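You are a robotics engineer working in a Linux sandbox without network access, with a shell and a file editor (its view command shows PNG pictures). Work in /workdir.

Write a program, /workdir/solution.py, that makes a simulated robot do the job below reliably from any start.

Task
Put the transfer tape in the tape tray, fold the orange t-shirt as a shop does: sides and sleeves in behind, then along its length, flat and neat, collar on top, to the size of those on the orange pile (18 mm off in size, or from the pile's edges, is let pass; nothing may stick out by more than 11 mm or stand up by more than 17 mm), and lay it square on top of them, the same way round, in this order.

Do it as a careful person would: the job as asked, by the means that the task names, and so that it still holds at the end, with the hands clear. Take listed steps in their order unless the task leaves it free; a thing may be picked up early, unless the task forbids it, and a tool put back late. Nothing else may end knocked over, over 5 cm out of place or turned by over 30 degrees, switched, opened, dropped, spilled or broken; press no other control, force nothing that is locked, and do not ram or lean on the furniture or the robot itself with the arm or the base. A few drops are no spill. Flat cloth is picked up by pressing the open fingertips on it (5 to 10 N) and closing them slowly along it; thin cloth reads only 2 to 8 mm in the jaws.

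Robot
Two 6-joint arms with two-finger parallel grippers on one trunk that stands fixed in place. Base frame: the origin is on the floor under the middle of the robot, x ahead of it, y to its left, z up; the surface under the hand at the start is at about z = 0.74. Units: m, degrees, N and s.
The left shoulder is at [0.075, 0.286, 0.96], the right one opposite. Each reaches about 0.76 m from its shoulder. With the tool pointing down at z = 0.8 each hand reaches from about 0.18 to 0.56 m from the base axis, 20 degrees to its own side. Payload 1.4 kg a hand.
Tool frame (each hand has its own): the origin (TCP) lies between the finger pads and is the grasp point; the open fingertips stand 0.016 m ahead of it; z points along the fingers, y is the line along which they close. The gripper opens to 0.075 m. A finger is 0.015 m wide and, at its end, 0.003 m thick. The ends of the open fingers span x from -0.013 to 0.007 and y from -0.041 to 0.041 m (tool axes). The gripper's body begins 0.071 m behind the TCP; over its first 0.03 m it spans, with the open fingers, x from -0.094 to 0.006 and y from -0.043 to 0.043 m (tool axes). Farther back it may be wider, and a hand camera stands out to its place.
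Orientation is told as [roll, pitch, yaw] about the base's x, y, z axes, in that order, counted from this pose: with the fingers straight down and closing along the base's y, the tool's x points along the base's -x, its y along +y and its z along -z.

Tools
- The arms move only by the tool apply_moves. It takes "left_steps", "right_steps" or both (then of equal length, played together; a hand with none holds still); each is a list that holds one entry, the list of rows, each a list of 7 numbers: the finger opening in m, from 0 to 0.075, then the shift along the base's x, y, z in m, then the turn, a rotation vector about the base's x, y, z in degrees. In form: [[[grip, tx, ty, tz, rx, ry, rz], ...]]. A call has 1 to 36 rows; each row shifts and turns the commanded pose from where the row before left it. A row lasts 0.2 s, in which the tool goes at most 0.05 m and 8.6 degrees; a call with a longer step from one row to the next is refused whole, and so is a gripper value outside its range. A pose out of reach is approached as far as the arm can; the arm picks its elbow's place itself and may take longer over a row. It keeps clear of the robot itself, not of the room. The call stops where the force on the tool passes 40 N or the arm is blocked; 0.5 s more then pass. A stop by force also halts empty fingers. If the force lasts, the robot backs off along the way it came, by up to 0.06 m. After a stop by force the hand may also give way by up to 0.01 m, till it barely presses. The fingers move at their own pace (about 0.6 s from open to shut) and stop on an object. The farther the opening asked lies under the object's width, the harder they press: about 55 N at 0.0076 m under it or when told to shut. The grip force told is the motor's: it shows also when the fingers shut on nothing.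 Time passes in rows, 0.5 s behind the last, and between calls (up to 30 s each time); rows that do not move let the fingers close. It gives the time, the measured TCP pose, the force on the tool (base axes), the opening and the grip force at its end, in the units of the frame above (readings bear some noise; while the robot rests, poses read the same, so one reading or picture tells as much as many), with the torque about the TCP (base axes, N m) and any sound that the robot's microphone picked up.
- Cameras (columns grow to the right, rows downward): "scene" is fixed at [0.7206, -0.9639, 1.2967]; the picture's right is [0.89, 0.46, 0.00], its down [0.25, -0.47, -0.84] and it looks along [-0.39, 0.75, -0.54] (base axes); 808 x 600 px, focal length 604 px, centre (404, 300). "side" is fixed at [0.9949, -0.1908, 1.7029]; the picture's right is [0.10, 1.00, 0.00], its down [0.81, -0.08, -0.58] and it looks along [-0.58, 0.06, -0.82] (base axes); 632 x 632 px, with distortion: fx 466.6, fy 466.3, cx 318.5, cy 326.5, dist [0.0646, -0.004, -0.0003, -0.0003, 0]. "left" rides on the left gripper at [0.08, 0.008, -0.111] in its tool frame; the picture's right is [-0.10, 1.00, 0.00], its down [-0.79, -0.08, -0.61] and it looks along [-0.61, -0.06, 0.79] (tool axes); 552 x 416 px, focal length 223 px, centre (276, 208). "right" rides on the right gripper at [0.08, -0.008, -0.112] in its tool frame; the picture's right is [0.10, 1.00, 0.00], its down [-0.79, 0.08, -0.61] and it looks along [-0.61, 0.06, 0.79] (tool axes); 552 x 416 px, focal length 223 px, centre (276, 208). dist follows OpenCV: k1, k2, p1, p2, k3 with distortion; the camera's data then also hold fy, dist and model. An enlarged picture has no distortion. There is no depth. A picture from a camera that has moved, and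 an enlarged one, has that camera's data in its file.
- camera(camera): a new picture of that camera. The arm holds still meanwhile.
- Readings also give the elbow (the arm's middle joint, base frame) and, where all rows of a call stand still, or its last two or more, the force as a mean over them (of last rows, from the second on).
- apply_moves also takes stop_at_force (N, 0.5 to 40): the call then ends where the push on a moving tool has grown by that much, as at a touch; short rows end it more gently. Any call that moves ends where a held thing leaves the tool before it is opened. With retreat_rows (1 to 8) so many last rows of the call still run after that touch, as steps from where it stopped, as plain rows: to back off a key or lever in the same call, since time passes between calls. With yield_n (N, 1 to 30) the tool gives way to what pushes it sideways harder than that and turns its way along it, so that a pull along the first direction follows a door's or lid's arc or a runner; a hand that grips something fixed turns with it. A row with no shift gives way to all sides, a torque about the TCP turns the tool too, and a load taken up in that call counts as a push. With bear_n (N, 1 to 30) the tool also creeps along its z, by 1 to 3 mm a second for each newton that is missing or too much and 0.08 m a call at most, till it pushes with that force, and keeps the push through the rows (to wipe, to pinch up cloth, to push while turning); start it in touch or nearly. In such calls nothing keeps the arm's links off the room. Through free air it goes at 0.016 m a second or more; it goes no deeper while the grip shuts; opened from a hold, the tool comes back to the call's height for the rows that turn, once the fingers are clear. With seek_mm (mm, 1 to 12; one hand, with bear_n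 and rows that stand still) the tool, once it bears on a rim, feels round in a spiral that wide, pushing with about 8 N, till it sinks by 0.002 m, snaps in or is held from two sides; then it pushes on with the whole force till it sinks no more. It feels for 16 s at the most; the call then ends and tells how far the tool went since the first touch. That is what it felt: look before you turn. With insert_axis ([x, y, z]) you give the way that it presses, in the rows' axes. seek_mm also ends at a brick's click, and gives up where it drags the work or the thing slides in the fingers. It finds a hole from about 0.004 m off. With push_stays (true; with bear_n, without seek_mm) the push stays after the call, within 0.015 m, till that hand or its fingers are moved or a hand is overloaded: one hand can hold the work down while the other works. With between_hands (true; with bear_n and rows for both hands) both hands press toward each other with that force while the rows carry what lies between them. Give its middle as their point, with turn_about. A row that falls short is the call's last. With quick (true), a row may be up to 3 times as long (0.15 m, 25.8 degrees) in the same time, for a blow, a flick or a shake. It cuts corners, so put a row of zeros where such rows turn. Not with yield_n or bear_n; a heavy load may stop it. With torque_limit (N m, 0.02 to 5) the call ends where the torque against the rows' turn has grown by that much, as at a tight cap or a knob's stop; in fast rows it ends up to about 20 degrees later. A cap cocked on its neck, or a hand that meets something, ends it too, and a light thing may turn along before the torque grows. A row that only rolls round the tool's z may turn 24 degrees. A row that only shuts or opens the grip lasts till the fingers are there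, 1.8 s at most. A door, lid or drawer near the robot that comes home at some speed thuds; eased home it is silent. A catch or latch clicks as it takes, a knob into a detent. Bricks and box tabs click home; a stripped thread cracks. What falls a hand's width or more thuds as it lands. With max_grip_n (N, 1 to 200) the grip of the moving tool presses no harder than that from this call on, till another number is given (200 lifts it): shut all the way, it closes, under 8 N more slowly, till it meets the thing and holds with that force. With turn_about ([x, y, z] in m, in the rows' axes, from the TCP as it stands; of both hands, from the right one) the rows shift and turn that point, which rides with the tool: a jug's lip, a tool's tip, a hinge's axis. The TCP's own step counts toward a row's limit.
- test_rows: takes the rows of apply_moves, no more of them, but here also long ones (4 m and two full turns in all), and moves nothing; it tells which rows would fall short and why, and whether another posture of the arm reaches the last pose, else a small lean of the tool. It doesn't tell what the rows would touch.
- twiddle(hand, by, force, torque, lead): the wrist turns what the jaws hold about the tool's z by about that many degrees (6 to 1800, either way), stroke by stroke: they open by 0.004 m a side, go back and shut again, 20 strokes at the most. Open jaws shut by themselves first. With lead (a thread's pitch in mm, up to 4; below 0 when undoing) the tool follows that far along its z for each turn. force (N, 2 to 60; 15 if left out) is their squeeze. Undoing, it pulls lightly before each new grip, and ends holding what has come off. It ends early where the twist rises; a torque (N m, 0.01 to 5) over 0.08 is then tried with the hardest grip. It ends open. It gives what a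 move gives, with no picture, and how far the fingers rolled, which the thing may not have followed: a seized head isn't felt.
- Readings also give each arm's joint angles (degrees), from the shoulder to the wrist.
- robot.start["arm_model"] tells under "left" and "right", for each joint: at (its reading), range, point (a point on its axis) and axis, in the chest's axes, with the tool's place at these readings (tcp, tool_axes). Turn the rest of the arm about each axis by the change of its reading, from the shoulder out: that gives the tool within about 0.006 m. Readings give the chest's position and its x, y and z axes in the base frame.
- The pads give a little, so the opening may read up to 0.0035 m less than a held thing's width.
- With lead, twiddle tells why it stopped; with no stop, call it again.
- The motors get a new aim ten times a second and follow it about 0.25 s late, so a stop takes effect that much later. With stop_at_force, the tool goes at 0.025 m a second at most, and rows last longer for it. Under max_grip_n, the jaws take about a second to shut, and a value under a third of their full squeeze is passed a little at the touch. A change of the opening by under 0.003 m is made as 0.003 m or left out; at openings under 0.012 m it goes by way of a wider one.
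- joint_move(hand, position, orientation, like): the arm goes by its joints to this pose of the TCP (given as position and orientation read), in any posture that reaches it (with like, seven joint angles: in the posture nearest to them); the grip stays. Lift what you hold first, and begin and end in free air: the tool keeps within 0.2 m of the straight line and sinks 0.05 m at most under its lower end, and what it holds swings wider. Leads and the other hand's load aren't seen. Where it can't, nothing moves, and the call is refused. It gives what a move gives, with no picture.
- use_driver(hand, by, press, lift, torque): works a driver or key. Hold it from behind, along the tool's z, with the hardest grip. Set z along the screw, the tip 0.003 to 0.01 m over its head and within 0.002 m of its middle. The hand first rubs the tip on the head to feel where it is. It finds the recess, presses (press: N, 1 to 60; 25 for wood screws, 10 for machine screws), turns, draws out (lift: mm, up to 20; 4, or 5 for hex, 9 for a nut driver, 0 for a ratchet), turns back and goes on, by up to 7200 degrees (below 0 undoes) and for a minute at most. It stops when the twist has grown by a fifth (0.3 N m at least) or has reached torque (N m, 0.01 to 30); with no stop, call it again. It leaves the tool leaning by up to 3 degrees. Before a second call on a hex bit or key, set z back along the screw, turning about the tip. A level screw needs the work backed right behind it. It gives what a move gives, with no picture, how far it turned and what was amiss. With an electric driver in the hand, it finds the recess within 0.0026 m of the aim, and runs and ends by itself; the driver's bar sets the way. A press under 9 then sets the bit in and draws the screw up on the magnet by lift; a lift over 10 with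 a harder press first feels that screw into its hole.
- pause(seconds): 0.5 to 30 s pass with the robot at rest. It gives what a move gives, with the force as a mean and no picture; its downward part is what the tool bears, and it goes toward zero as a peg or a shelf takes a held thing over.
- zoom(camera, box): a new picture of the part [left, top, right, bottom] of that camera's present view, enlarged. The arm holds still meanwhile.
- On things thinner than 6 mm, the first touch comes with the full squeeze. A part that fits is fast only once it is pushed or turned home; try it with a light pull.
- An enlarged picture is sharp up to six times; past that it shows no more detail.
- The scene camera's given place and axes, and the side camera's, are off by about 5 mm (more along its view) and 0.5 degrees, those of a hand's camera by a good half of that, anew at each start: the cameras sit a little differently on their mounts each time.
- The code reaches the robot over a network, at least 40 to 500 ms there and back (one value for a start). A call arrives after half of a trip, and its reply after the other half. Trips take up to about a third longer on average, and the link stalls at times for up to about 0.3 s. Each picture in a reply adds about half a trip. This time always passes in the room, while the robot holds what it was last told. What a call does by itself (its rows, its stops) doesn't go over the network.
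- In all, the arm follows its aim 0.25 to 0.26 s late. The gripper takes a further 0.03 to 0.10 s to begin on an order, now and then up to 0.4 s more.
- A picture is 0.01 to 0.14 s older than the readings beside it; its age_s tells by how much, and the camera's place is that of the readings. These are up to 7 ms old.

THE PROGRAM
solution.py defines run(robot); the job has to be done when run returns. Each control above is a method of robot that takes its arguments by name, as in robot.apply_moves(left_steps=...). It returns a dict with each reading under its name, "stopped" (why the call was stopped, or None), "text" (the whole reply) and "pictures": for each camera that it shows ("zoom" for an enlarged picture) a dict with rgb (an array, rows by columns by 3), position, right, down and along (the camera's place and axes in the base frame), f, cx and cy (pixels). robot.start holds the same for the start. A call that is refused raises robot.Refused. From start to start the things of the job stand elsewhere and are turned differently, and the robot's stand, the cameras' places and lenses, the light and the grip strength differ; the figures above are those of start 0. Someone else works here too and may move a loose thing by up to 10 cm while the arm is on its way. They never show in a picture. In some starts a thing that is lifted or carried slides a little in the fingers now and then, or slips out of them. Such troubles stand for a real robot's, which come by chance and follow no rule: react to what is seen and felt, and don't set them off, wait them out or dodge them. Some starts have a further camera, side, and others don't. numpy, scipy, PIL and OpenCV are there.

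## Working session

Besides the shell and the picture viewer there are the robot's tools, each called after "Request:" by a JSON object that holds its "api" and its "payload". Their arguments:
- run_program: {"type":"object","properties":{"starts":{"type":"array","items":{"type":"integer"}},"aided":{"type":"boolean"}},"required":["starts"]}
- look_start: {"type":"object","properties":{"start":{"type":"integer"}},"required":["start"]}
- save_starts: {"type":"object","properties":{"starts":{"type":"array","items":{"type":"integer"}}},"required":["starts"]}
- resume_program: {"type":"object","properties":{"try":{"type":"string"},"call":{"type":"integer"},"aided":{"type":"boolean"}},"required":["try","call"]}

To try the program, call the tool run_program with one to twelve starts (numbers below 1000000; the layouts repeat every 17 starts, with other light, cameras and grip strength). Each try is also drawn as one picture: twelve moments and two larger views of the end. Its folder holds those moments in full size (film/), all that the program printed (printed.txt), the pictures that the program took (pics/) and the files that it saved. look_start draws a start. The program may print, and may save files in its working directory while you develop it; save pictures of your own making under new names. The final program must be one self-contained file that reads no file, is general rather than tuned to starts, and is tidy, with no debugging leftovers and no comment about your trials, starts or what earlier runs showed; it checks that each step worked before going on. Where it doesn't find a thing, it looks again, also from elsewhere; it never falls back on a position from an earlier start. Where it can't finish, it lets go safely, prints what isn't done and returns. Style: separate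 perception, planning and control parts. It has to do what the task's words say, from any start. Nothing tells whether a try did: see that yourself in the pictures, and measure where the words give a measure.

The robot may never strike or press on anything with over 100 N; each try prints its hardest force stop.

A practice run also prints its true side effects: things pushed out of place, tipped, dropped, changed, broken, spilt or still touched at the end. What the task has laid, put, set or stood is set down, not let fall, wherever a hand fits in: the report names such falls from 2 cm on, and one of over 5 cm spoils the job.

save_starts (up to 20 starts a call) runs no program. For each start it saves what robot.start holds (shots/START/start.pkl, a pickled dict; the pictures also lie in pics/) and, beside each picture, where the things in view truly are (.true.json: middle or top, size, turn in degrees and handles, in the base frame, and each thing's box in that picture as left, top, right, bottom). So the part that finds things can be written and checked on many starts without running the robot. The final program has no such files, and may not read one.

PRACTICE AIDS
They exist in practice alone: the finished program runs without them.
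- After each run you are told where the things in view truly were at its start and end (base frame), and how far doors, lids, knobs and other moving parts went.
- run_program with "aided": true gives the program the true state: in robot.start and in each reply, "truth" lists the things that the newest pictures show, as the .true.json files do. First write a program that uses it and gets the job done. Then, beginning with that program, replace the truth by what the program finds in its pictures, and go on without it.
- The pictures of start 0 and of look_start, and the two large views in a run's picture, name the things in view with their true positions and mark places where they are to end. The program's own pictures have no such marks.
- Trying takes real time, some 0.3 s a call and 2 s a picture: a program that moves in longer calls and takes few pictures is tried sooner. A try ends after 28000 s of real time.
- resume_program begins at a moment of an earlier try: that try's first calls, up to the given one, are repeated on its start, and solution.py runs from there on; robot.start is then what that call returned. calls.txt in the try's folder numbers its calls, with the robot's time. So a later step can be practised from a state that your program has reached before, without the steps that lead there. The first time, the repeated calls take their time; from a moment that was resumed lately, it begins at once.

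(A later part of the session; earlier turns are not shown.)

```bash
cd /workdir; cat src/f_job.py src/z_dev.py src/x1.py src/x3.py src/off.py
```

```text
# ---------------------------------------------------------------- the job

ATTEMPTS = 4
# Looks at the flat shirt: the spot on it, distance, twist of the tool and slant.
SURVEY_LOOKS = (((0.42, 0.13), 0.24, 80, (15, 0)), ((0.40, 0.10), 0.32, 0, (15, 0)),
                ((0.19, 0.20), 0.2, -30, (20, 15)), ((0.12, 0.21), 0.24, -90, (0, 0)),
                ((0.03, 0.09), 0.22, 20, (0, 0)), ((0.13, 0.2), 0.22, 80, (0, -10)),
                ((0.2, 0.08), 0.36, 45, (0, 0)))


class Job:
    def __init__(self, robot):
        self.hands = Hands(robot)
        self.planner = self.hands.planner
        self.shirt = self.tape = None

    def look_at(self, targets, distance, twist=0., slant=(0., 0.), floor=0.83):
        """Pictures of one point for each hand given, taken together."""
        divide = (targets['left'][1] + targets['right'][1]) / 2 if len(targets) == 2 else None
        self.hands.travel({hand: self.planner.view_pose(hand, at_height(target, TABLE), distance, twist, slant, divide, floor)
                           for hand, target in targets.items()}, WIDE_OPEN)
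        return self.hands.look(targets)

    def look_over_table(self, x=0.42, twist=0.):
        return [view for y in (0.45, 0.14)
                for view in self.look_at({hand: (x, SIDE[hand] * y) for hand in HANDS}, 0.42, twist)]

    def search(self, name, find, views=()):
        """Looks for a thing in the views at hand, then all over the table."""
        found = find(views) if views else None
        for x, twist in ((0.42, 0), (0.55, 60), (0.3, -60)):
            if found is None:
                found = find(self.look_over_table(x, twist))
        if found is None:
            raise Trouble(f'the {name} is not to be seen')
        return found

    def survey(self):
        """Finds the shirt, by it the errors of both arms, and then the other things."""
        for attempt in range(ATTEMPTS):
            views = self.look_over_table(0.42 + 0.03 * attempt, 20 * attempt)
            shirt = match_shape(cloth_map(views, CLOTH), SHIRT, range(-180, 180, 4))[0]
            for (u, v), distance, twist, slant in SURVEY_LOOKS:
                spots = sorted([shirt.at(u, v), shirt.at(u, -v)], key=lambda spot: -spot[1])
                views += self.look_at(dict(zip(HANDS, spots)), distance, twist, slant, 0.81)
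            self.shirt, misfits = calibrate({'left': views[::2], 'right': views[1::2]}, shirt)
            log('shirt', self.shirt.origin, self.shirt.heading, np.round(misfits, 1), [a.errors.round(1).tolist() for a in self.hands.arms.values()])  # DEV
            if len(misfits) >= len(views) - 3 and np.percentile(misfits, 80) < 2:
                break
        else:
            raise Trouble('the shirt is not seen lying flat')
        self.planner.tray = self.search('tray', find_tray, views)
        self.tape = self.search('tape', find_tape, views)
        self.measure_pile(self.search('pile', lambda views: find_other_cloth(views, self.shirt), views))

    def measure_pile(self, near):
        for attempt in range(ATTEMPTS):
            views = [view for twist, slant in ((-70, (0, -20)), (0, (0, 0)), (70, (0, 20)))
                     for view in self.look_at({'right': near}, 0.33 + 0.03 * attempt, twist, slant)]
            pile = find_pile(views, near)
            log('pile', pile and (pile.frame.origin, pile.frame.heading, pile[1:]))  # DEV
            if pile:
                self.planner.pile = pile
                return
            near = self.search('pile', lambda views: find_other_cloth(views, self.shirt), views)
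        raise Trouble('the pile cannot be measured')

    # ---- the tape

    def put_tape_away(self):
        """Brings the roll to the tray, by way of the table's middle if no one hand reaches both."""
        for _ in range(2 * ATTEMPTS):
            tray = self.planner.tray
            owner = 'left' if tray.frame.origin[1] > 0 else 'right'
            views = self.look_at({owner: tray.frame.origin}, 0.27)
            tray = self.planner.tray = self.search('tray', find_tray, views)
            if outside(self.tape, tray) < 0:
                self.tape = self.search('tape', find_tape, views)
            log('tape', self.tape, 'tray', tray.frame.origin)  # DEV
            if outside(self.tape, tray) < -0.015:
                return
            grips = self.planner.roll_grips(owner, [self.tape, tray.frame.origin + 0.003 * UP])
            hand = owner if grips else next(hand for hand in HANDS if hand != owner)
            grips = grips or self.planner.roll_grips(hand, [self.tape, HANDOVER])
            if not grips:
                raise Trouble('the tape is out of reach')
            self.hands.rest([other for other in HANDS if other != hand])
            self.tape = self.search('tape', find_tape, self.carry_tape(hand, *grips, tray if hand == owner else None))
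            self.hands.rest([hand] if hand != owner else [])
        raise Trouble('the tape does not get into the tray')

    def carry_tape(self, hand, grip, goal, tray):
        """One try at moving the roll; gives pictures of where the try ended."""
        hands = self.hands
        hands.hover({hand: grip}, WIDE_OPEN, 0.05)
        views = hands.look([hand])
        seen = find_tape(views)
        log('   grip', hand, grip[0], grip[1][:, 2], 'seen', seen)  # DEV
        if seen is None or length((seen - self.tape) * FLAT) > 0.015:
            return views
        grip = grip[0] + (seen - self.tape) * FLAT, grip[1]
        hands.settle({hand: raised(grip, 0.025)})
        hands.settle({hand: grip})
        hands.grip([hand], 0, max_grip_n=15)
        taken = hands.pose(hand)
        log('   taken', taken[0], hands.gap(hand))  # DEV
        if hands.holds_roll(hand):
            goal = raised(goal, taken[0][2] - grip[0][2] + 0.001)
            hands.settle({hand: raised(taken, CARRY_HEIGHT)}, 0.005)
            hands.swing({hand: raised(goal, CARRY_HEIGHT)}, None, TABLE, 0.16)
        if hands.holds_roll(hand):
            hands.settle({hand: raised(goal, CARRY_HEIGHT)}, 0.005)
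            if tray and not tray_is_under(hands.look([hand])[0], tray):
                log('   tray gone')  # DEV
                goal = taken
                hands.swing({hand: raised(goal, CARRY_HEIGHT)}, None, TABLE, 0.16)
            hands.settle({hand: goal}, 0.003)
        log('   down', hands.pose(hand)[0], hands.gap(hand))  # DEV
        hands.release([hand], 0.064, max_grip_n=200)
        return self.look_at({hand: hands.pose(hand)[0]}, 0.24)

    # ---- the shirt

    def see_cloth(self, shape, expected, spots, distance=0.3):
        """Looks at cloth of a known outline near an expected frame; gives its true frame and its edge."""
        views = []
        for twist, slant in ((60, (5, 0)), (-20, (5, 0)), (100, (20, 10)), (20, (25, -10))):
            views += self.look_at({hand: expected.at(*spot) for hand, spot in spots.items()}, distance, twist, slant)
            if len(views) >= 2 * len(spots):
                frame, agreement = match_shape(cloth_map(views, CLOTH, self.planner.pile), shape,
                                               expected.heading + np.arange(-30, 31, 3))
                log('   seen', frame.origin, frame.heading, agreement)  # DEV
                if agreement > 0.6:
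                    outline = outline_of(views, CLOTH + 0.002, self.planner.pile)
                    return fit_shape(outline, frame, shape), outline
        raise Trouble('the shirt does not lie as it should')

    def take(self, plan, opening):
        """Pinches the cloth with both hands where a plan's paths begin, a little deeper after each miss."""
        for attempt in range(ATTEMPTS):
            paths = plan(0.004 * attempt)
            log('   plan', self.planner.last)  # DEV
            self.hands.hover(step_of(paths, 0), opening + 0.004 * attempt)
            if len(self.hands.pinch(step_of(paths, 0))) == len(paths):
                return paths
            self.hands.follow({hand: [raised(path[0], 0.004)] for hand, path in paths.items()}, 0.08)
            self.hands.release(paths)
        raise Trouble('the cloth cannot be pinched up')

    def carry(self, paths, speed):
        self.hands.follow(paths, speed)
        log('   carried', *[(1000 * (self.hands.pose(h)[0] - p[-1][0])).round(1) for h, p in paths.items()], [self.hands.gap(h) for h in paths])  # DEV
        if not all(map(self.hands.holds_cloth, paths)):
            raise Trouble('the cloth slipped from the fingers')
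        if self.hands.off(step_of(paths, -1)) > 0.035:
            self.hands.follow(step_of(paths, slice(-1, None)), speed)

    def turn_across(self):
        """Turns the flat shirt so that both hands reach along one of its sides."""
        spots = {'left': (0.36, 0), 'right': (0.12, 0)}
        for _ in range(ATTEMPTS):
            paths, expected = self.planner.spin(self.shirt)
            log('   spin', self.planner.last, expected.at(SHIRT_MIDDLE))  # DEV
            self.hands.hover(step_of(paths, 0), 0.07)
            self.hands.slide(paths)
            self.shirt = self.see_cloth(SHIRT, expected, spots)[0]
            log('spun', self.shirt.at(SHIRT_MIDDLE), self.shirt.heading)  # DEV
            if abs(wrap(self.shirt.heading - 92)) < 12 and length(self.shirt.at(SHIRT_MIDDLE) - expected.at(SHIRT_MIDDLE)) < 0.035:
                return
        raise Trouble('the shirt does not turn')

    def fold_first_side(self):
        """Lays the shirt face down with one side folded in on its back."""
        fold = self.width / 2
        paths, laid = self.planner.flip(self.shirt, fold)
        self.take(lambda deeper: paths, 0.03)
        self.carry(step_of(paths, slice(1, 6)), 0.18)
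        self.carry(step_of(paths, slice(6, None)), 0.14)
        self.hands.release(HANDS)
        self.shirt = laid

    def fold_second_side(self):
        """Folds the other side in, by the corner of the hem and the tip of the sleeve."""
        half = self.width / 2
        frame, outline = self.see_cloth(folded_outline(left=half), self.shirt, {'left': (0.36, -0.04), 'right': (0.12, -0.08)})
        near = fit_side(outline, frame, (0.45, half), (0.05, half))
        fold = Frame(frame.at(*near.point), frame.heading + heading_of(near.normal) - 90)
        side, hem, cuff, top = (fit_side(outline, frame, start * MIRROR, end * MIRROR) for start, end in (
            (ARMPIT + [0.14, 0], HEM), (HEM, HEM * [1, 0]), (SLEEVE_TIP, CUFF_END), (SHOULDER_OUT, SLEEVE_TOP)))
        hem_corner, sleeve_tip = crossing(side, hem), crossing(cuff, top)
        log('flipped', frame.origin, frame.heading, 'near', near, 'hem', hem_corner, 'sleeve', sleeve_tip)  # DEV
        truth(frame)  # DEV

        def plan(deeper):
            return self.planner.fold_over(fold, {'left': frame.at(*hem_corner + [-0.016 - deeper, 0.014 + deeper]),
                                                 'right': frame.at(*sleeve_tip + [0.004, 0.026 + 1.5 * deeper])}, self.width)

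        paths = self.take(plan, 0.025)
        self.carry(step_of(paths, slice(1, None)), 0.12)
        self.hands.release(HANDS)
        self.shirt = Frame(fold.at(-near.point[0], -half), fold.heading)

    def see_strip(self):
        half = self.width / 2
        frame, outline = self.see_cloth(folded_outline(half, half), self.shirt, {'left': (0.36, 0), 'right': (0.12, 0)})
        left, right = fit_side(outline, frame, (0.46, half), (0.04, half)), fit_side(outline, frame, (0.04, -half), (0.46, -half))
        log('strip', frame.origin, frame.heading, left, right)  # DEV
        truth(frame)  # DEV
        self.shirt = frame

    @property
    def width(self):
        return self.planner.pile.width + 0.004


# ---------------------------------------------------------------- dev
import os, re, pickle, time
np.set_printoptions(precision=4, suppress=True, linewidth=220)
def log(*a):
    with open('log.txt', 'a') as f: print(*a, file=f)
def which(): return int(re.search(r'start(\d+)', os.getcwd()).group(1))
class Tap:
    def __init__(s, robot, calls=0):
        s.robot = robot; s.start = dict(robot.start); s.Refused = robot.Refused; s.calls = calls; s.truth = {}; s.t0 = time.time(); s.t = 0; s.note(s.start); s.pics = dict(s.start.get('pictures') or {}); s.n = 0
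    def note(s, r):
        for t in r.get('truth') or []:
            if 'centre' in t and not (t['name'].startswith('folded') and t['centre'][2] < 0.76): s.truth[t['name']] = t
        s.t = r.get('t', s.t)
    def __getattr__(s, name):
        def call(**kw):
            r = getattr(s.robot, name)(**kw); s.calls += 1; s.note(r)
            if name == 'apply_moves':
                extra = [l for l in r['text'].split('\n') if not l.startswith(('t:', 'left_', 'right_', 'chest', 'left joints allow', 'right joints allow', 'stops so', 'hardest', 'truth'))]
                if extra: log('   NOTE', s.calls, extra)
                if r['stopped']: log('   STOPPED', s.calls, r['stopped'])
            return r
        return call
TAP = None; SEEN = []
_picture = Hands.picture
def picture(s, hand):
    p = _picture(s, hand)
    SEEN.append((TAP.calls, hand, {**p, 'rgb': cv2.imencode('.png', p['rgb'])[1]}, s.reading(hand), s.gap(hand), dict(TAP.truth), s.arms[hand].errors))
    return p
Hands.picture = picture
def say(job, tag, hands=HANDS):
    h = job.hands
    log('%-9s #%d t=%.0f rt=%.0f' % (tag, TAP.calls, TAP.t, time.time() - TAP.t0), *['| %s %s F%s gap %.1f' % (k[0], h.pose(k)[0], h.reply[k + '_force'], 1000 * h.gap(k)) for k in hands])
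def snap(tag, X, size=0.45, cams=('side',)):
    for c in cams:
        if c not in TAP.pics:
            try: TAP.pics[c] = TAP.camera(camera=c)['pictures'][c]
            except TAP.Refused: c = 'scene'; TAP.pics[c] = TAP.pics.get(c) or TAP.camera(camera=c)['pictures'][c]
        p = TAP.pics[c]; d = np.asarray(X) - p['position']; z = d @ p['along']
        u = p['f'] * (d @ p['right']) / z + p['cx']; v = p['f'] * (d @ p['down']) / z + p['cy']; s = p['f'] * size / z / 2; H, W = p['rgb'].shape[:2]
        box = [int(max(0, u - s * 1.33)), int(max(0, v - s)), int(min(W, u + s * 1.33)), int(min(H, v + s))]
        if box[2] - box[0] < 10 or box[3] - box[1] < 10: continue
        TAP.n += 1; cv2.imwrite('z%02d_%s_%s.jpg' % (TAP.n, tag, c), TAP.zoom(camera=c, box=box)['pictures']['zoom']['rgb'][:, :, ::-1])
def truth(frame=None, tag=''):
    t = TAP.truth.get('orange t-shirt')
    if t:
        f = (lambda p: (np.c_[frame.local(np.array(p).reshape(-1, 3)), np.array(p).reshape(-1, 3)[:, 2] - TABLE] * 1000).round().astype(int).tolist()) if frame else (lambda p: p)
        log('   TRUTH', tag, {k: f(t[k]) for k in ('corners', 'own_corners', 'neck')}, t['top_z'])
def flat(o):
    if isinstance(o, Frame): return ('Frame', o.origin, o.heading)
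    if isinstance(o, Box): return ('Box', [flat(x) for x in o])
    return o
def unflat(o):
    if isinstance(o, tuple) and isinstance(o[0], str): return Frame(*o[1:]) if o[0] == 'Frame' else Box(*map(unflat, o[1]))
    return o
def checkpoint(job, tag):
    log('== CHECKPOINT', tag, 'call', TAP.calls, 't=%.0f rt=%.0f' % (TAP.t, time.time() - TAP.t0))
    pickle.dump(dict(calls=TAP.calls, start={k: v for k, v in TAP.start.items() if k in ('arm_model', 'chest position', 'chest axes')}, reply={k: v for k, v in job.hands.reply.items() if k != 'pictures'}, opening=job.hands.opening,
                     errors={h: a.errors for h, a in job.hands.arms.items()}, boxes=[flat(job.planner.pile), flat(job.planner.tray)], state={k: flat(v) for k, v in vars(job).items() if k not in ('hands', 'planner')}), open('state_%s.pkl' % tag, 'wb'))
def begin(robot, resume=None):
    global TAP
    st = pickle.load(open(resume, 'rb')) if resume else None
    TAP = Tap(robot, st['calls'] if st else 0)
    if st: TAP.start.update({**st['reply'], **st['start']})
    job = Job(TAP)
    if st:
        job.hands.opening = st['opening']
        for h in HANDS: job.hands.arms[h].errors = st['errors'][h]
        job.planner.pile, job.planner.tray = map(unflat, st['boxes'])
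        for k, v in st['state'].items(): setattr(job, k, unflat(v))
    return job
def run(robot):
    import traceback
    try: main(robot)
    except Exception: log(traceback.format_exc())
    finally: pickle.dump(SEEN, open('seen.pkl', 'wb'))
def main(robot):
    job = begin(robot)
    for step in ('survey', 'put_tape_away', 'turn_across', 'fold_first_side', 'fold_second_side', 'see_strip'):
        getattr(job, step)(); checkpoint(job, step)
RUN='/workdir/runs/024_start%d/state_fold_first_side.pkl'
VAR={201:dict(f=0.2,d=0.022,op=0.03,h=0.012),204:dict(f=0.5,d=0.016,op=0.03,h=0.012),210:dict(f=0.25,d=0.024,op=0.035,h=0.006),212:dict(f=0.35,d=0.016,op=0.03,h=None),216:dict(f=0.3,d=0.022,op=0.03,h=0.016,lean=40)}
def fold2(self,f,d,op,h,lean=0):
    half = self.width / 2
    frame, outline = self.see_cloth(folded_outline(left=half), self.shirt, {'left': (0.36, -0.04), 'right': (0.12, -0.08)})
    near = fit_side(outline, frame, (0.45, half), (0.05, half))
    fold = Frame(frame.at(*near.point), frame.heading + heading_of(near.normal) - 90)
    side, hem, cuff, top = (fit_side(outline, frame, start * MIRROR, end * MIRROR) for start, end in (
        (ARMPIT + [0.14, 0], HEM), (HEM, HEM * [1, 0]), (SLEEVE_TIP, CUFF_END), (SHOULDER_OUT, SLEEVE_TOP)))
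    hem_corner, sleeve_tip = crossing(side, hem), crossing(cuff, top)
    along=cuff.normal[::-1]*[-1,1]
    def plan(deeper):
        P=self.planner.fold_over(fold, {'left': frame.at(*hem_corner + [-0.018 - deeper, 0.017 + deeper]),
                                             'right': frame.at(*sleeve_tip + f*0.12*along-(d+deeper)*cuff.normal)}, self.width+0.006)
        if lean: P=self.planner.eased({k:[(t,turn(-fold.along*lean*i/6)@a) for i,(t,a) in enumerate(p)] for k,p in P.items()},level=[0],fixed=[0])
        return P
    paths = self.take(plan, op); X=paths['right'][-1][0]
    self.carry(step_of(paths, slice(1, 4)), 0.12); snap('mid',X+[0.1,0,0.04],0.25)
    self.carry(step_of(paths, slice(4, None)), 0.12)
    if h:
        ends={k:(at_height(p[-1][0],CLOTH+(h if k=='right' else h-0.004)),p[-1][1]) for k,p in paths.items()}
        self.hands.settle(ends); snap('laid',X+[0.03,0,0],0.2)
        self.hands.grip(HANDS,0.02); snap('open',X+[0.03,0,0],0.2)
        self.hands.follow(self.planner.eased({k:[(t+s*fold.across,a) for s in (0.025,0.05)] for k,(t,a) in ends.items()}),0.06); say(self,'wiped'); snap('wiped',X+[0.03,0,0],0.2)
        self.hands.withdraw(HANDS)
    else: self.hands.release(HANDS)
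    self.shirt = Frame(fold.at(-near.point[0], -half), fold.heading)
def main(robot):
    job = begin(robot,RUN%which()); log(VAR[which()])
    fold2(job,**VAR[which()]); job.see_strip()
import sys, glob; sys.path.insert(0,'/workdir/tmp'); sys.path.insert(0,'/workdir/dev')
from sol import *
import sol
sol.log=print
from mont import mont
def load(run, state=None):
    seen=pickle.load(open(f'/workdir/runs/{run}/seen.pkl','rb'))
    arms={h:Arm(np.array([0.06,0.3*SIDE[h],0.96])) for h in HANDS}; views=[]
    for call,h,pic,reading,gap,tr,*e in seen:
        if e: arms[h].errors=e[0]
        pic['rgb']=cv2.imdecode(pic['rgb'],1); v=View(pic,arms[h],reading,gap); v.rgb=pic['rgb']; v.hand=h; v.call=call; v.truth=tr; views.append(v)
    if state:
        st=pickle.load(open(state if '/' in state else f'/workdir/runs/{run}/state_{state}.pkl','rb'))
        for h in HANDS: arms[h].errors=st['errors'][h]
    return arms,views
def true_shirt(t):
    c=np.array(t['own_corners']); n=np.array(t['neck']); hem=c[np.argsort(-length(c-n))[:2]].mean(0)
    return Frame(n,heading_of(hem-n))
def overlay(v,polys=(),z=CLOTH,edges=True):
    im=v.rgb[:,:,::-1].copy()
    if edges:
        for p in v.edge: cv2.circle(im,tuple(int(x) for x in p),1,(255,0,0),-1)
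    for P in polys:
        P=np.vstack([np.linspace(a,b,20) for a,b in zip(P,np.roll(P,-1,0))]); px=v.pixels(P)
        for a,b in zip(px,px[1:]):
            if a[0]!=-99 and b[0]!=-99: cv2.line(im,tuple(int(x*4-2) for x in a),tuple(int(x*4-2) for x in b),(0,255,0),1,cv2.LINE_AA,2)
    return im
```

```bash
cd /workdir; ls runs | tr '\n' ' '; echo; ls -t dev | head -50 | tr '\n' ' '; echo; ls runs/019_*; ls runs/016_*; cat tmp/t4.py; cat tmp/show.py
```

```text
002_start0 003_start1 003_start11 003_start16 003_start3 004_start0 004_start16 004_start3 004_start7 006_start16 006_start24 006_start33 006_start41 006_start50 006_start7 007_start41 008_start41 009_start41 010_start41 011_start41 012_start41 013_start41 014_start41 015_start41 016_start41 017_start0 017_start12 017_start14 017_start16 017_start3 017_start7 018_start0 018_start12 018_start14 018_start24 018_start3 018_start41 018_start58 018_start7 019_start24 020_start41 021_start0 021_start12 021_start14 021_start16 021_start3 021_start7 022_start102 022_start104 022_start106 022_start107 022_start108 022_start110 022_start111 022_start112 022_start113 022_start114 022_start115 022_start116 023_start112 024_start201 024_start204 024_start207 024_start210 024_start212 024_start216 025_start201 026_start216 
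cal1.py tmpl.py e17.py e16.py lib5.py e15.py core.py build.sh e14.py e13.py lib4.py plan.py e12.py e11.py e10.py lib3.py e9.py e8.py e7b.py e7.py e6.py e5.py lib2.py e4.py sigs.py sig.py e3.py ortho_m.py e2.py lib1.py e1.py vis.py mont.py kin.py 
calls.txt
film
film.png
log.txt
pics
printed.txt
solution.py
z01_strip_0.jpg
z02_spun2_0.jpg
z03_cpinch_left.jpg
z03_cpinch_right.jpg
z04_ctop_0.jpg
z04_ctop_1.jpg
z05_cmid_0.jpg
z06_claid_0.jpg
z07_packet_0.jpg
z07_packet_1.jpg
calls.txt
film
film.png
log.txt
pics
printed.txt
solution.py
z01_drag0_0.jpg
z01_drag0_1.jpg
z02_drag1_0.jpg
z02_drag1_1.jpg
z03_drag2_0.jpg
z03_drag2_1.jpg
z04_drag3_0.jpg
z04_drag3_1.jpg
z05_done_0.jpg
z05_done_1.jpg
import sys; sys.path.insert(0,'/workdir/src')
from off import *
import json
np.set_printoptions(precision=3,linewidth=250)
def layout(k):
    T={}
    for f in sorted(glob.glob(f'/workdir/shots/{k}/pics/*.true.json')):
        j=json.load(open(f)); j=j if isinstance(j,list) else j.get('things',j)
        for t in j:
            if 'centre' in t and not (t['name'].startswith('folded') and t['centre'][2]<0.76): T[t['name']]=t
    P=Planner({h:Arm(np.array([0.06,0.3*SIDE[h],0.96])) for h in HANDS})
    t=T['folded orange t-shirt']; P.pile=Box(Frame(t['centre'],t['yaw']+90),0.229,0.208,0.776)
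    P.tray=Box(Frame(T['tape tray']['centre'],90),0.13,0.118,0.768)
    return P,true_shirt(T['orange t-shirt']),at_height(T['transfer tape']['centre'],TABLE)
if __name__=='__main__':
  for k in range(17):
    P,sh,tape=layout(k); t0=time.time()
    g=P.roll_grips('right',[tape,HANDOVER]); g2=P.roll_grips('left',[HANDOVER,P.tray.frame.origin+0.003*UP]); g0=P.roll_grips('left',[tape,P.tray.frame.origin])
    d=lambda g:g and [(round(np.degrees(np.arccos(-p[1][2,2]))),round(heading_of(p[1][:,1])-90)) for p in g]
    paths,e=P.spin(sh); a=P.last; fr=Frame(Frame(e.at(.23),92).at(-.23),92)
    paths,laid=P.flip(fr,0.106); b=P.last
    fold=Frame(laid.at(0.25,0.106),90); P.fold_over(fold,{'left':laid.at(0.468,-0.168),'right':laid.at(0.108,-0.26)},0.212); c=P.last
    print(k,d(g),d(g2),g0 and 'LEFT','y0 %.2f yc %.2f crowd %.1f'%(sh.at(.23)[1],e.at(.23)[1],P.crowding([e],SHIRT)),*['%.1f %s'%(x[0],x[1].astype(int)) for x in (a,b,c)],'%.1fs'%(time.time()-t0))
import sys; sys.path.insert(0,'/workdir/src')
from off import *
def ortho(v,frame,box,z=0.75,cell=0.0009):
    G=np.dstack(np.meshgrid(np.arange(box[0],box[1],cell),np.arange(box[2],box[3],cell))); P=frame.world(G*[1,-1]); P[...,2]=z
    return sample(v.rgb[:,:,::-1].copy(),v.pixels(P))
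if __name__=='__main__':
    # usage: show.py runprefix idx idx ...
    rows=[]
    for run in sorted(glob.glob('/workdir/runs/'+sys.argv[1]+'*')):
        seen=pickle.load(open(run+'/seen.pkl','rb'))
        ims=[cv2.imdecode(seen[int(i)][2]['rgb'],1)[:330,:,::-1].copy() for i in sys.argv[2:]]
        cv2.putText(ims[0],run.split('/')[-1],(5,20),0,0.6,(0,255,0),2); rows.append(np.hstack(ims))
    cv2.imwrite('/workdir/tmp/m.png',np.vstack(rows))
```

View /workdir/start0/pics/000_side.png

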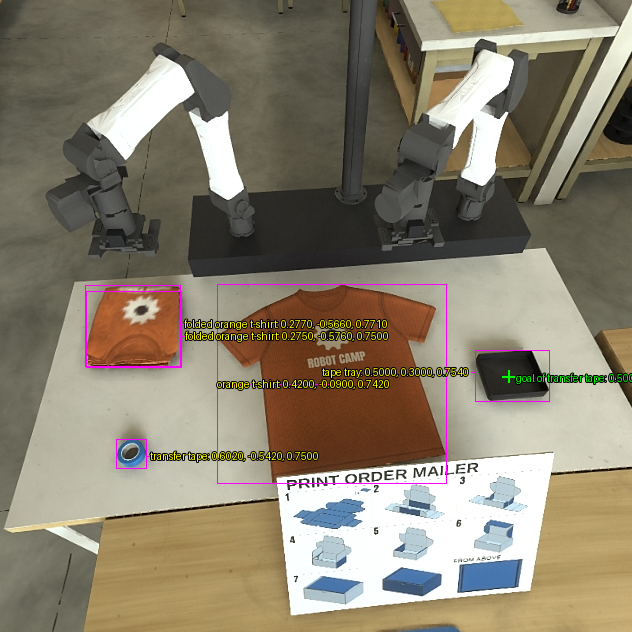

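```bash
cd /workdir; cat dev/e17.py; echo ------; cat dev/e16.py; echo -----; cat dev/lib5.py; echo ----; cat runs/019_start24/log.txt; echo; tail -40 runs/016_start41/solution.py; cat runs/016_start41/log.txt
```

```text
import pickle
def run(robot):
    m = Motion(robot); park(m)
    t = shirt_truth(robot.start); c = np.array(t['centre'])
    rng = np.random.default_rng(which(robot)); out = []
    for h, s in (('left', 1), ('right', -1)):
        n = 0
        while n < 14:
            z = rng.choice([0.79, 0.85, 0.95, 1.05])
            p = np.array([rng.uniform(0.28, 0.6), c[1] + rng.uniform(-0.2, 0.2) + s * 0.06, z])
            az = heading(p - LIMB[h].base)
            R = turn(np.cross(dir3(az), UP), need_pitch(h, p) + rng.uniform(0, 25)) @ turn(dir3(az), rng.uniform(-20, 20)) @ tool(az + rng.uniform(-90, 90))
            if faults({h: p[None]}, {h: R[None]}).max() > 0 or s * p[1] < -0.2: continue
            m.go({h: [tcp(p, R)]}, speed=0.24, spin=42, grip={h: 0.03 if n % 2 else 0.07})
            r = robot.camera(camera=h); out.append((h, r)); n += 1
        park(m)
    pickle.dump((robot.start, out), open('cal.pkl', 'wb'))
------
def run(robot):
    m = Motion(robot)
    t = snap(robot, 'strip', [0.37, 0, Z0], 0.5)
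    top, hem, u, v = strip_of(t); c = (top['left'] + top['right']) / 2
    slide(m, dict(left=c + 0.07 * u, right=c + 0.36 * u), c, -heading(u), (0.245, -0.04), dict(right=-50, left=-50))
    t = snap(robot, 'spun2', [0.5, 0.0, Z0], 0.5)
    top, hem, u, v = strip_of(t); c = (top['left'] + top['right']) / 2
    P = plan(roll_paths(top, u, v, roll_profile()), 'roll', level=[0])
    take(m, P, 0.035); handpics(robot, 'rpinch')
    roll_fold(m, robot, P, c, u)
    t = snap(robot, 'packet', c + 0.28 * u, 0.33, ('scene', 'side')); local(t, c, heading(u))
-----

def which(robot):
    import os, re
    return int(re.search(r'start(\d+)', os.getcwd()).group(1))

def snap(robot, tag, X, size=0.45, cams=('side',)):
    ims = []; t = None
    for c in cams:
        if c not in FIXED:
            st = robot.start.get('pictures', {})
            FIXED[c] = st[c] if c in st else robot.camera(camera=c)['pictures'][c]
        r = zoomat(robot, c, X, size, FIXED[c])
        if r is None: continue
        ims.append(r['pictures']['zoom']['rgb']); t = shirt_truth(r) or t
    for i, p in enumerate(ims): cv2.imwrite('z%02d_%s_%d.jpg' % (len(SAVE), tag, i), p[:, :, ::-1])
    SAVE.append(tag)
    if t: log('  PIC', tag, {k: t[k] for k in ('corners', 'own_corners', 'neck', 'top_z')})
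    return t

def flip_fold(m, robot, frame, half=0.10, endx=0.26, endy=0., opening=0.03, top=0.385, hangx=0.68, us=(0.06, 0.45), bow=0., speed=0.14, pull=0.004, endlean=0):
    n, u, v = frame; far = -v
    us = {'right': us[0], 'left': us[1]}; S = {'right': 1, 'left': -1}; paths = {}
    for h in HANDS:
        a = n + us[h] * u + half * far; e = np.array([endx, endy + us[h] - 0.24 - S[h] * pull, Z0]); g = P3([hangx, e[1]], Z0 + top)
        pts = [a] + [a + f * (g - a) * [f, f, 1] for f in (0.08, 0.3, 0.55, 0.8, 1)]
        pts += [e + (g - e) * [x, 0, x + bow * 4 * x * (1 - x)] + (1 - x) * 0.01 * UP for x in (0.85, 0.65, 0.45, 0.27, 0.12, 0)]
        yaws = np.interp(range(12), [0, 5], [heading(far), 0]) + 90 * S[h]
        lean = np.interp(range(12), [8, 11], [0, endlean])
        paths[h] = [(p, turn([0, -1, 0], l) @ tool(y)) for p, y, l in zip(pts, yaws, lean)]
    P = plan(paths, 'flip', level=[0])
    take(m, P, opening)
    m.go(cut(P, 1, 2), speed=0.1); m.say('lifted')
    m.go(cut(P, 2, 6), speed=0.2); m.say('hang')
    run_on(m, P, 6, speed=speed); m.say('laid')
    let_go(m, HANDS); park(m)

def fold_over(m, robot, t, width=0.212, lost=0.015, opening=0.025, arch=0.55, inset=0.012, hemaxis='x', endpitch=45, endz=0.02):
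    c = np.array(t['own_corners']); c[:, 2] = Z0
    k = np.array(t['corners']); k[:, 2] = Z0; k = k[np.argsort(k[:, 0])[:2]]; k = k[np.argsort(k[:, 1])]
    u = unit(k[1] - k[0]); far = np.cross(u, UP); o = k[0]
    hem = c[:2][np.argmax(c[:2, 0])]; sl = c[2:][np.argmax(c[2:, 0])]; paths = {}
    log('from near fold: hem %.3f sleeve %.3f neck %.3f' % ((hem - o) @ far, (sl - o) @ far, (np.array(t['neck']) - o) @ far))
    for h, a in (('left', hem - inset * (far + u)), ('right', sl - inset * 1.6 * far)):
        r = (a - o) @ far - width - lost / 2
        ths = np.radians([0, 25, 60, 90, 120, 150, 180])
        pts = [a + r * (np.cos(th) - 1) * far + (arch * r * np.sin(th) + endz * min(1, th)) * UP for th in ths]
        p0 = need_pitch(h, a); yaw = heading(far) - (90 if h == 'left' and hemaxis == 'x' else 0)
        if h == 'left' and hemaxis == 'x': p0 = 0
        paths[h] = [(p, turn(-u, p0 + (endpitch - p0) * th / np.pi) @ tool(yaw)) for p, th in zip(pts, ths)]
        log(h, a, r)
    P = plan(paths, 'over', level=[0])
    take(m, P, opening)
    m.go(cut(P, 1, 2), speed=0.1); m.say('lifted')
    m.go(cut(P, 2, 4), speed=0.12)
    snap(robot, 'omid', o + 0.2 * far + 0.24 * u, 0.5)
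    run_on(m, P, 4, speed=0.12); m.say('laid')
    snap(robot, 'olaid', o + 0.15 * far + 0.24 * u, 0.5)
    let_go(m, HANDS); park(m)
    return o, heading(far)

def strip_of(t):
    n = P3(t['neck']); c = np.array([P3(k) for k in t['corners']])
    o = np.argsort(np.linalg.norm(c - n, axis=1)); top, hem = c[o[:2]], c[o[2:]]
    u = unit(hem.mean(0) - top.mean(0)); v = np.cross(UP, u)
    top = top[np.argsort(-top @ v)]; hem = hem[np.argsort(-hem @ v)]
    return dict(left=top[0], right=top[1]), dict(left=hem[0], right=hem[1]), u, v

def slide(m, contacts, pivot, angle, goal, yaw0, opening=0.07, n=7, force=4):
    fs = np.linspace(0, 1, n); hs = list(contacts)
    P = plan({h: [(pivot + f * (P3(goal) - pivot) + turn(UP, f * angle) @ (contacts[h] - pivot), tool(yaw0[h] + f * angle)) for f in fs] for h in hs}, 'slide', level=range(n))
    m.go({h: [raised(P[h][0], 0.08), raised(P[h][0], 0.03)] for h in hs}, speed=[0.25, 0.1], grip={h: opening for h in hs}, spin=42)
    m.go({h: [raised(P[h][0], 0.01)] for h in hs}, speed=0.06)
    m.send({h: [[opening, 0, 0, 0, 0, 0, 0]] * 5 for h in hs}, bear_n=force, insert_axis=[0, 0, -1]); m.say('bear')
    run_on(m, P, 1, speed=0.09, bear_n=force, insert_axis=[0, 0, -1]); m.say('turned')
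    m.go({h: [(m.pose(h)[0] - 0.05 * m.pose(h)[1][:, 2], m.pose(h)[1])] for h in hs}, speed=0.15)
    park(m)

def handpics(robot, tag, hs=HANDS):
    for h in hs: cv2.imwrite('z%02d_%s_%s.jpg' % (len(SAVE), tag, h), robot.camera(camera=h)['pictures'][h]['rgb'][:, :, ::-1])
    SAVE.append(tag)

def collar_paths(top, hem, u, v, fold_at, diag=15, inset=(0.018, 0.012), endlean=20, H=0.225, over=0.0):
    S = dict(left=1, right=-1); paths = {}; th = heading(u)
    for h in HANDS:
        a = top[h] + inset[0] * u - S[h] * inset[1] * v
        g = a + fold_at * u + H * UP; e = g + (H + over) * u - (H - 0.022) * UP
        pts = [a + f * (g - a) for f in (0, 0.1, 0.4, 0.7, 1)] + [g + f * (e - g) + 0.08 * f * (1 - f) * (u + UP) for f in (0.25, 0.5, 0.75, 1)]
        lean = np.interp(range(9), [0, 4, 8], [0, 0, endlean])
        paths[h] = [(p, turn(v, l) @ tool(th - 90 - S[h] * diag)) for p, l in zip(pts, lean)]
    return paths

def collar_fold(m, robot, t, fold_at=0.0, opening=0.03, **kw):
    top, hem, u, v = strip_of(t)
    P = plan(collar_paths(top, hem, u, v, fold_at, **kw), 'collar', level=[0])
    c = (top['left'] + top['right']) / 2 + fold_at * u
    take(m, P, opening); handpics(robot, 'cpinch')
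    m.go(cut(P, 1, 2), speed=0.1); m.say('lifted')
    m.go(cut(P, 2, 5), speed=0.14); m.say('top')
    snap(robot, 'ctop', c + 0.1 * u + 0.1 * UP, 0.42, ('scene', 'side'))
    run_on(m, P, 5, 7, speed=0.12)
    snap(robot, 'cmid', c + 0.1 * u + 0.05 * UP, 0.4)
    run_on(m, P, 7, speed=0.12); m.say('laid')
    snap(robot, 'claid', c + 0.12 * u, 0.35)
    let_go(m, HANDS); park(m)
    return c, heading(u)

def roll_paths(top, u, v, prof, diag=15, inset=(0.03, 0.015)):
    S = dict(left=1, right=-1); paths = {}; th = heading(u)
    for h in HANDS:
        a = top[h] + inset[0] * u - S[h] * inset[1] * v
        paths[h] = [(a + s * u + z * UP, tool(th - 90 - S[h] * diag)) for s, z in prof]
    return paths

def roll_profile(H=0.40, back=-0.05, turn_at=0.30, fold=0.38, end=0.15):
    return [(0, 0), (back * 0.2, 0.03), (back, 0.15), (back, 0.28), (back, H), (back + 0.33 * (turn_at - back), H), (back + 0.66 * (turn_at - back), H), (turn_at, H),
            ((turn_at + fold) / 2 + 0.02, (H + 0.25) / 2), (fold + 0.03, 0.25), (fold - 0.06, 0.19), ((fold + end) / 2 - 0.03, 0.12), (end, 0.05), (end + 0.005, 0.022)]

def roll_fold(m, robot, P, c, u):
    m.go(cut(P, 1, 2), speed=0.1); m.say('lifted')
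    m.go(cut(P, 2, 5), speed=0.16); m.say('top')
    snap(robot, 'rtop', c + 0.1 * u + 0.18 * UP, 0.55, ('scene', 'side'))
    run_on(m, P, 5, 7, speed=0.16)
    snap(robot, 'rover', c + 0.15 * u + 0.18 * UP, 0.55, ('scene', 'side'))
    run_on(m, P, 7, 10, speed=0.16)
    snap(robot, 'rfar', c + 0.3 * u + 0.1 * UP, 0.45, ('scene', 'side'))
    run_on(m, P, 10, speed=0.12); m.say('laid')
    snap(robot, 'rlaid', c + 0.28 * u, 0.35)
    let_go(m, HANDS); park(m)
----
  PIC strip {'corners': [[0.454, -0.29, 0.746], [0.461, 0.183, 0.744], [0.267, 0.183, 0.756], [0.275, -0.291, 0.745]], 'own_corners': [[0.345, 0.186, 0.75], [0.388, 0.181, 0.756], [0.387, -0.219, 0.769], [0.437, -0.203, 0.748]], 'neck': [0.361, -0.294, 0.742], 'top_z': 0.775}
  plan slide fault 0.05 lean [0.0, 0.0, 0.0, 20.0, 19.0, 2.0]
bear       t=67.6 rt=25 | l tip [0.3635, 0.1086, 0.7426] o [0.2, -2.2, 0.0] F [-0.8, 0.1, 2.5] gap 0.0701 gf 0.1 | r tip [0.3635, -0.2509, 0.7479] o [-0.1, -0.1, -0.1] F [0.9, -1.1, 4.4] gap 0.0702 gf 0.0
turned     t=72.1 rt=53 | l tip [0.6373, 0.1935, 0.7435] o [0.3, -28.7, -47.7] F [-4.5, 1.3, 3.1] gap 0.0701 gf 0.1 | r tip [0.3629, -0.0347, 0.7499] o [0.5, 0.1, -50.3] F [-2.1, -2.1, 5.0] gap 0.0701 gf 0.0
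  PIC spun2 {'corners': [[0.741, 0.189, 0.745], [0.593, 0.296, 0.744], [0.28, 0.003, 0.752], [0.397, -0.134, 0.745]], 'own_corners': [[0.666, 0.266, 0.745], [0.697, 0.232, 0.755], [0.398, -0.039, 0.756], [0.45, -0.065, 0.748]], 'neck': [0.334, -0.067, 0.742], 'top_z': 0.772}
  plan collar fault 0.04 lean [15.0, 8.0, 0.0, 25.0, 31.0, 1.0]
over       t=82.8 rt=76 | l tip [0.2993, 0.0063, 0.7488] o [-0.1, -16.5, -61.9] F [-1.5, 1.4, 0.9] gap 0.0302 gf 0.0 | r tip [0.4026, -0.1125, 0.7511] o [0.1, 7.1, -31.2] F [0.2, 0.3, 0.5] gap 0.0303 gf 0.1
bear       t=84.7 rt=89 | l tip [0.302, 0.0045, 0.746] o [0.0, -17.0, -61.7] F [-1.5, 2.2, 5.6] gap 0.0302 gf 0.1 | r tip [0.4033, -0.1123, 0.7459] o [0.2, 7.1, -31.2] F [0.0, -0.5, 6.3] gap 0.0302 gf 0.1
closed     t=90.8 rt=135 | l tip [0.3065, 0.0015, 0.746] o [0.7, -17.6, -62.0] F [-0.9, 0.5, 6.2] gap 0.0032 gf 51.7 | r tip [0.4058, -0.1089, 0.7454] o [1.1, 7.4, -31.2] F [0.7, -1.0, 5.8] gap 0.0035 gf 13.7
lifted     t=92.5 rt=150 | l tip [0.2975, 0.0107, 0.75] o [-0.4, -14.3, -62.0] F [0.1, -0.2, -0.3] gap 0.0031 gf 51.9 | r tip [0.3958, -0.1145, 0.7493] o [1.9, 8.1, -31.4] F [1.5, 0.8, -0.5] gap 0.0035 gf 12.9
top        t=95.1 rt=165 | l tip [0.289, -0.0063, 0.9692] o [-1.1, -12.3, -62.0] F [-1.7, 1.6, -1.2] gap 0.0031 gf 52.4 | r tip [0.3845, -0.1297, 0.9661] o [10.4, 8.5, -30.5] F [-1.4, 0.7, -1.1] gap 0.0034 gf 13.0
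  PIC ctop {'corners': [[0.639, 0.066, 0.742], [0.523, 0.214, 0.749], [0.267, -0.039, 0.959], [0.371, -0.143, 0.958]], 'own_corners': [[0.575, 0.154, 0.748], [0.598, 0.117, 0.756], [0.415, -0.04, 0.85], [0.395, -0.106, 0.903]], 'neck': [0.313, -0.081, 0.962], 'top_z': 0.974}
  PIC cmid {'corners': [[0.639, 0.066, 0.742], [0.52, 0.215, 0.747], [0.325, 0.057, 0.773], [0.444, -0.089, 0.75]], 'own_corners': [[0.573, 0.156, 0.753], [0.598, 0.117, 0.756], [0.538, -0.019, 0.76], [0.475, -0.017, 0.807]], 'neck': [0.411, 0.01, 0.889], 'top_z': 0.898}
laid       t=100.9 rt=202 | l tip [0.4521, 0.1435, 0.772] o [-21.6, -12.2, -60.4] F [-2.2, -0.3, 1.0] gap 0.0030 gf 52.7 | r tip [0.5499, 0.0249, 0.7723] o [19.4, -7.2, -33.3] F [-3.6, -1.9, 1.1] gap 0.0034 gf 13.3
  PIC claid {'corners': [[0.639, 0.066, 0.742], [0.521, 0.215, 0.747], [0.338, 0.07, 0.761], [0.454, -0.081, 0.751]], 'own_corners': [[0.574, 0.156, 0.752], [0.598, 0.118, 0.756], [0.546, -0.007, 0.75], [0.509, 0.019, 0.764]], 'neck': [0.479, 0.068, 0.772], 'top_z': 0.782}
  PIC packet {'corners': [[0.638, 0.066, 0.742], [0.52, 0.215, 0.747], [0.337, 0.069, 0.761], [0.454, -0.081, 0.749]], 'own_corners': [[0.573, 0.156, 0.752], [0.598, 0.117, 0.756], [0.546, -0.007, 0.75], [0.508, 0.019, 0.767]], 'neck': [0.501, 0.076, 0.772], 'top_z': 0.812}
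     local {'corners': [[328, -109, 2], [344, 80, 7], [111, 99, 21], [94, -90, 9]], 'own_corners': [[343, 1, 12], [334, -44, 16], [211, -99, 10], [201, -54, 27]], 'neck': [235, -8, 32]} 0.812

    def turned(x):
        x = x.reshape(n, len(hs), 3)
        return {h: Rot.from_rotvec(x[:, i] * [1, 1, 0], degrees=True).as_matrix() @ Rot.from_rotvec(x[:, i] * [0, 0, 1], degrees=True).as_matrix() @ R0[h] for i, h in enumerate(hs)}
    def cost(x):
        X = x.reshape(n, -1); Rs = turned(x); w = np.zeros((n, 1)); w[list(level)] = 40
        return np.hstack([w * np.array([Rs[h][:, 2, 1] for h in hs]).T, X * np.tile([1, 1, twist], len(hs)) / 30, smooth * np.diff(X, axis=0, prepend=X[:1]) / 30, faults(tips, Rs, floor)]).ravel()
    x0 = np.zeros(n * len(hs) * 3); m = len(cost(x0)) // n
    sol = least_squares(cost, x0, jac_sparsity=kron(diags([1, 1], [0, -1], (n, n)), np.ones((m, 3 * len(hs)))), diff_step=None, max_nfev=150, x_scale=10.)
    Rs = turned(sol.x)
    fit_leans.x = sol.x.reshape(n, -1); fit_leans.f = faults(tips, Rs, floor).max(1)
    return {h: [tcp(p, R) for p, R in zip(tips[h], Rs[h])] for h in hs}, fit_leans.f.max()

def dir3(deg): return np.r_[dirv(deg), 0]

def fold_path(mid, h0, end, h1, half=0.095, H=0.262, run=0.25):
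    """list of (centre, heading)"""
    mid = np.r_[mid[:2], 0.745]; end = np.r_[end[:2], 0.745]; hang = end + run * dir3(h1) + H * UP
    out = [(mid + f * (hang - mid) * [1, 1, 0] * min(1, f + 0.3) + min(1, 1.12 * f) * H * UP, h0 + (h1 - h0) * f * f) for f in np.linspace(0, 1, 7)]
    for s, z in ((0.1, 0.9), (0.3, 0.76), (0.55, 0.54), (0.8, 0.27), (1, 0.05)):
        out.append((end + (1 - s) * run * dir3(h1) + z * H * UP, h1))
    return {h: [(c + sg * half * dir3(a + 90), tool(a - 90)) for c, a in out] for h, sg in (('left', 1), ('right', -1))}
def run(robot):
    m = Motion(robot); h = 'right'; m.grip[h] = 0
    pc = np.array([0.32, -0.545]); ph = 8; T = 0.2; off = 41
    g = m.tip(h)[:2]; a0 = 58 + off - 180; a1 = ph + off - 180
    P0 = g - T * dirv(a0)
    e = pc - 0.112 * dirv(ph) - 0.095 * dirv(ph + 90); P1 = e - T * dirv(a1)
    L = np.linalg.norm(P1 - P0)
    P, A = bez([P0, P0 + 0.3 * L * dirv(a0), P1 - 0.45 * L * dirv(a1), P1], 20)
    H = P + T * np.array([dirv(a) for a in A]); s = np.r_[0, np.cumsum(np.linalg.norm(np.diff(H, axis=0), axis=1))]
    z = np.interp(s, [0, 0.08, s[-1] - 0.08, s[-1]], [0.765, 0.835, 0.845, 0.797])
    Q, f = fit_leans({h: [(np.r_[p, zz], tool(a + 180 - off - 90)) for p, a, zz in zip(H, A, z)]}); path = Q[h]
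    log(f, np.c_[H, A, z].round(3))
    for i, (k0, k1) in enumerate([(1, 7), (7, 12), (12, 16), (16, 20)]):
        m.go({h: path[k0:k1]}, speed=0.09); m.say('drag', [h])
        local(snap(robot, 'drag%d' % i, np.r_[P[k1 - 1] + 0.05 * dirv(A[k1 - 1]), 0.79], 0.4), pc, ph)
    m.send({h: [[0.03, 0, 0, 0, 0, 0, 0]]})
    pa = np.r_[dirv(ph), 0]
    m.go({h: [tcp(m.tip(h) + 0.1 * UP, m.pose(h)[1]), tcp([0.35, -0.15, 0.92], tool(0))]}, speed=0.15)
    local(snap(robot, 'done', np.r_[pc, 0.79], 0.35), pc, ph)
0.0 [[   0.423   -0.229  -81.       0.765]
 [   0.434   -0.251  -79.171    0.786]
 [   0.442   -0.273  -77.993    0.806]
 [   0.449   -0.296  -77.408    0.827]
 [   0.455   -0.319  -77.377    0.835]
 [   0.458   -0.344  -77.871    0.836]
 [   0.46    -0.369  -78.878    0.837]
 [   0.459   -0.394  -80.391    0.837]
 [   0.456   -0.42   -82.413    0.838]
 [   0.45    -0.447  -84.949    0.839]
 [   0.441   -0.473  -88.001    0.839]
 [   0.429   -0.498  -91.565    0.84 ]
 [   0.413   -0.523  -95.619    0.841]
 [   0.394   -0.547 -100.121    0.842]
 [   0.372   -0.569 -104.998    0.843]
 [   0.346   -0.589 -110.152    0.843]
 [   0.318   -0.608 -115.459    0.844]
 [   0.288   -0.624 -120.785    0.841]
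 [   0.256   -0.64  -126.002    0.819]
 [   0.222   -0.655 -131.       0.797]]
drag       t=122.4 rt=13 | r tip [0.4582, -0.3693, 0.835] o [-0.4, 0.0, -29.6] F [-1.0, 1.5, -0.6] gap 0.0031 gf 13.9
  PIC drag0 {'corners': [[0.589, -0.258, 0.747], [0.343, -0.087, 0.758], [0.27, -0.27, 0.763], [0.47, -0.381, 0.796]], 'own_corners': [[0.403, -0.111, 0.748], [0.571, -0.256, 0.742], [0.511, -0.237, 0.752], [0.403, -0.155, 0.745]], 'neck': [0.476, -0.136, 0.742], 'top_z': 0.846}
     local {'corners': [[306, 247, 7], [87, 450, 18], [-11, 279, 23], [171, 142, 56]], 'own_corners': [[143, 418, 8], [289, 251, 2], [232, 278, 12], [136, 375, 5]], 'neck': [211, 383, 2]} 0.846
drag       t=126.2 rt=38 | r tip [0.4302, -0.498, 0.8379] o [-0.1, 0.1, -42.4] F [2.0, -0.7, -0.4] gap 0.0031 gf 13.7
  PIC drag1 {'corners': [[0.581, -0.414, 0.747], [0.378, -0.193, 0.758], [0.269, -0.358, 0.762], [0.439, -0.507, 0.796]], 'own_corners': [[0.431, -0.229, 0.748], [0.564, -0.408, 0.742], [0.51, -0.376, 0.752], [0.423, -0.272, 0.745]], 'neck': [0.497, -0.271, 0.742], 'top_z': 0.848}
     local {'corners': [[277, 93, 7], [106, 341, 18], [-24, 192, 22], [123, 21, 56]], 'own_corners': [[154, 297, 8], [261, 102, 2], [212, 141, 12], [140, 256, 5]], 'neck': [213, 247, 2]} 0.848
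drag       t=129.0 rt=52 | r tip [0.3464, -0.5884, 0.8415] o [-0.1, 0.7, -60.9] F [1.4, -0.6, -0.3] gap 0.0031 gf 13.3
  PIC drag2 {'corners': [[0.513, -0.562, 0.745], [0.402, -0.272, 0.757], [0.25, -0.396, 0.759], [0.348, -0.588, 0.815]], 'own_corners': [[0.442, -0.317, 0.748], [0.515, -0.529, 0.742], [0.474, -0.486, 0.753], [0.424, -0.357, 0.748]], 'neck': [0.487, -0.389, 0.742], 'top_z': 0.849}
     local {'corners': [[189, -44, 5], [119, 259, 17], [-49, 157, 19], [22, -46, 75]], 'own_corners': [[153, 209, 8], [195, -11, 2], [161, 37, 13], [129, 172, 8]], 'neck': [187, 131, 2]} 0.849
drag       t=132.3 rt=71 | r tip [0.2235, -0.654, 0.8011] o [0.5, 0.1, -82.4] F [-0.2, 2.6, 0.8] gap 0.0031 gf 13.2
  PIC drag3 {'corners': [[0.448, -0.634, 0.783], [0.376, -0.353, 0.747], [0.202, -0.436, 0.763], [0.229, -0.653, 0.792]], 'own_corners': [[0.416, -0.403, 0.766], [0.448, -0.634, 0.783], [0.399, -0.578, 0.787], [0.384, -0.434, 0.787]], 'neck': [0.432, -0.492, 0.787], 'top_z': 0.808}
     local {'corners': [[114, -106, 43], [82, 182, 7], [-102, 124, 23], [-105, -94, 52]], 'own_corners': [[115, 127, 26], [114, -106, 43], [74, -44, 47], [79, 101, 47]], 'neck': [118, 37, 47]} 0.808
  PIC done {'corners': [[0.448, -0.634, 0.783], [0.376, -0.353, 0.745], [0.202, -0.436, 0.761], [0.222, -0.647, 0.798]], 'own_corners': [[0.416, -0.403, 0.766], [0.448, -0.634, 0.783], [0.4, -0.578, 0.787], [0.384, -0.434, 0.787]], 'neck': [0.432, -0.491, 0.786], 'top_z': 0.81}
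     local {'corners': [[114, -106, 43], [82, 182, 5], [-102, 124, 21], [-111, -87, 58]], 'own_corners': [[115, 127, 26], [114, -106, 43], [75, -44, 47], [79, 101, 47]], 'neck': [118, 38, 46]} 0.81
```

```bash
cd /workdir; python3 dev/mont.py 3 520 runs/019_start24/z0[1-7]*.jpg; cp tmp/m.png tmp/m1.png; python3 dev/mont.py 4 400 runs/016_start41/z0*.jpg; cp tmp/m.png tmp/m2.png; cat dev/mont.py
```

```text
import sys, cv2, numpy as np, os
def mont(files,out,cols=3,w=600):
    ims=[]
    for f in files:
        im=cv2.imread(f) if isinstance(f,str) else f
        h=int(w*0.75); s=min(w/im.shape[1],h/im.shape[0])
        im=cv2.resize(im,None,fx=s,fy=s,interpolation=cv2.INTER_AREA if s<1 else cv2.INTER_CUBIC)
        c=np.zeros((h,w,3),np.uint8); c[:min(h,im.shape[0]),:min(w,im.shape[1])]=im[:h,:w]
        if isinstance(f,str): cv2.putText(c,os.path.basename(f)[:-4],(4,16),0,0.55,(0,255,0),2)
        ims.append(c)
    while len(ims)%cols: ims.append(ims[0]*0)
    cv2.imwrite(out,np.vstack([np.hstack(ims[i:i+cols]) for i in range(0,len(ims),cols)]))
if __name__=='__main__':
    mont(sys.argv[3:],'/workdir/tmp/m.png',int(sys.argv[1]),int(sys.argv[2]))
```

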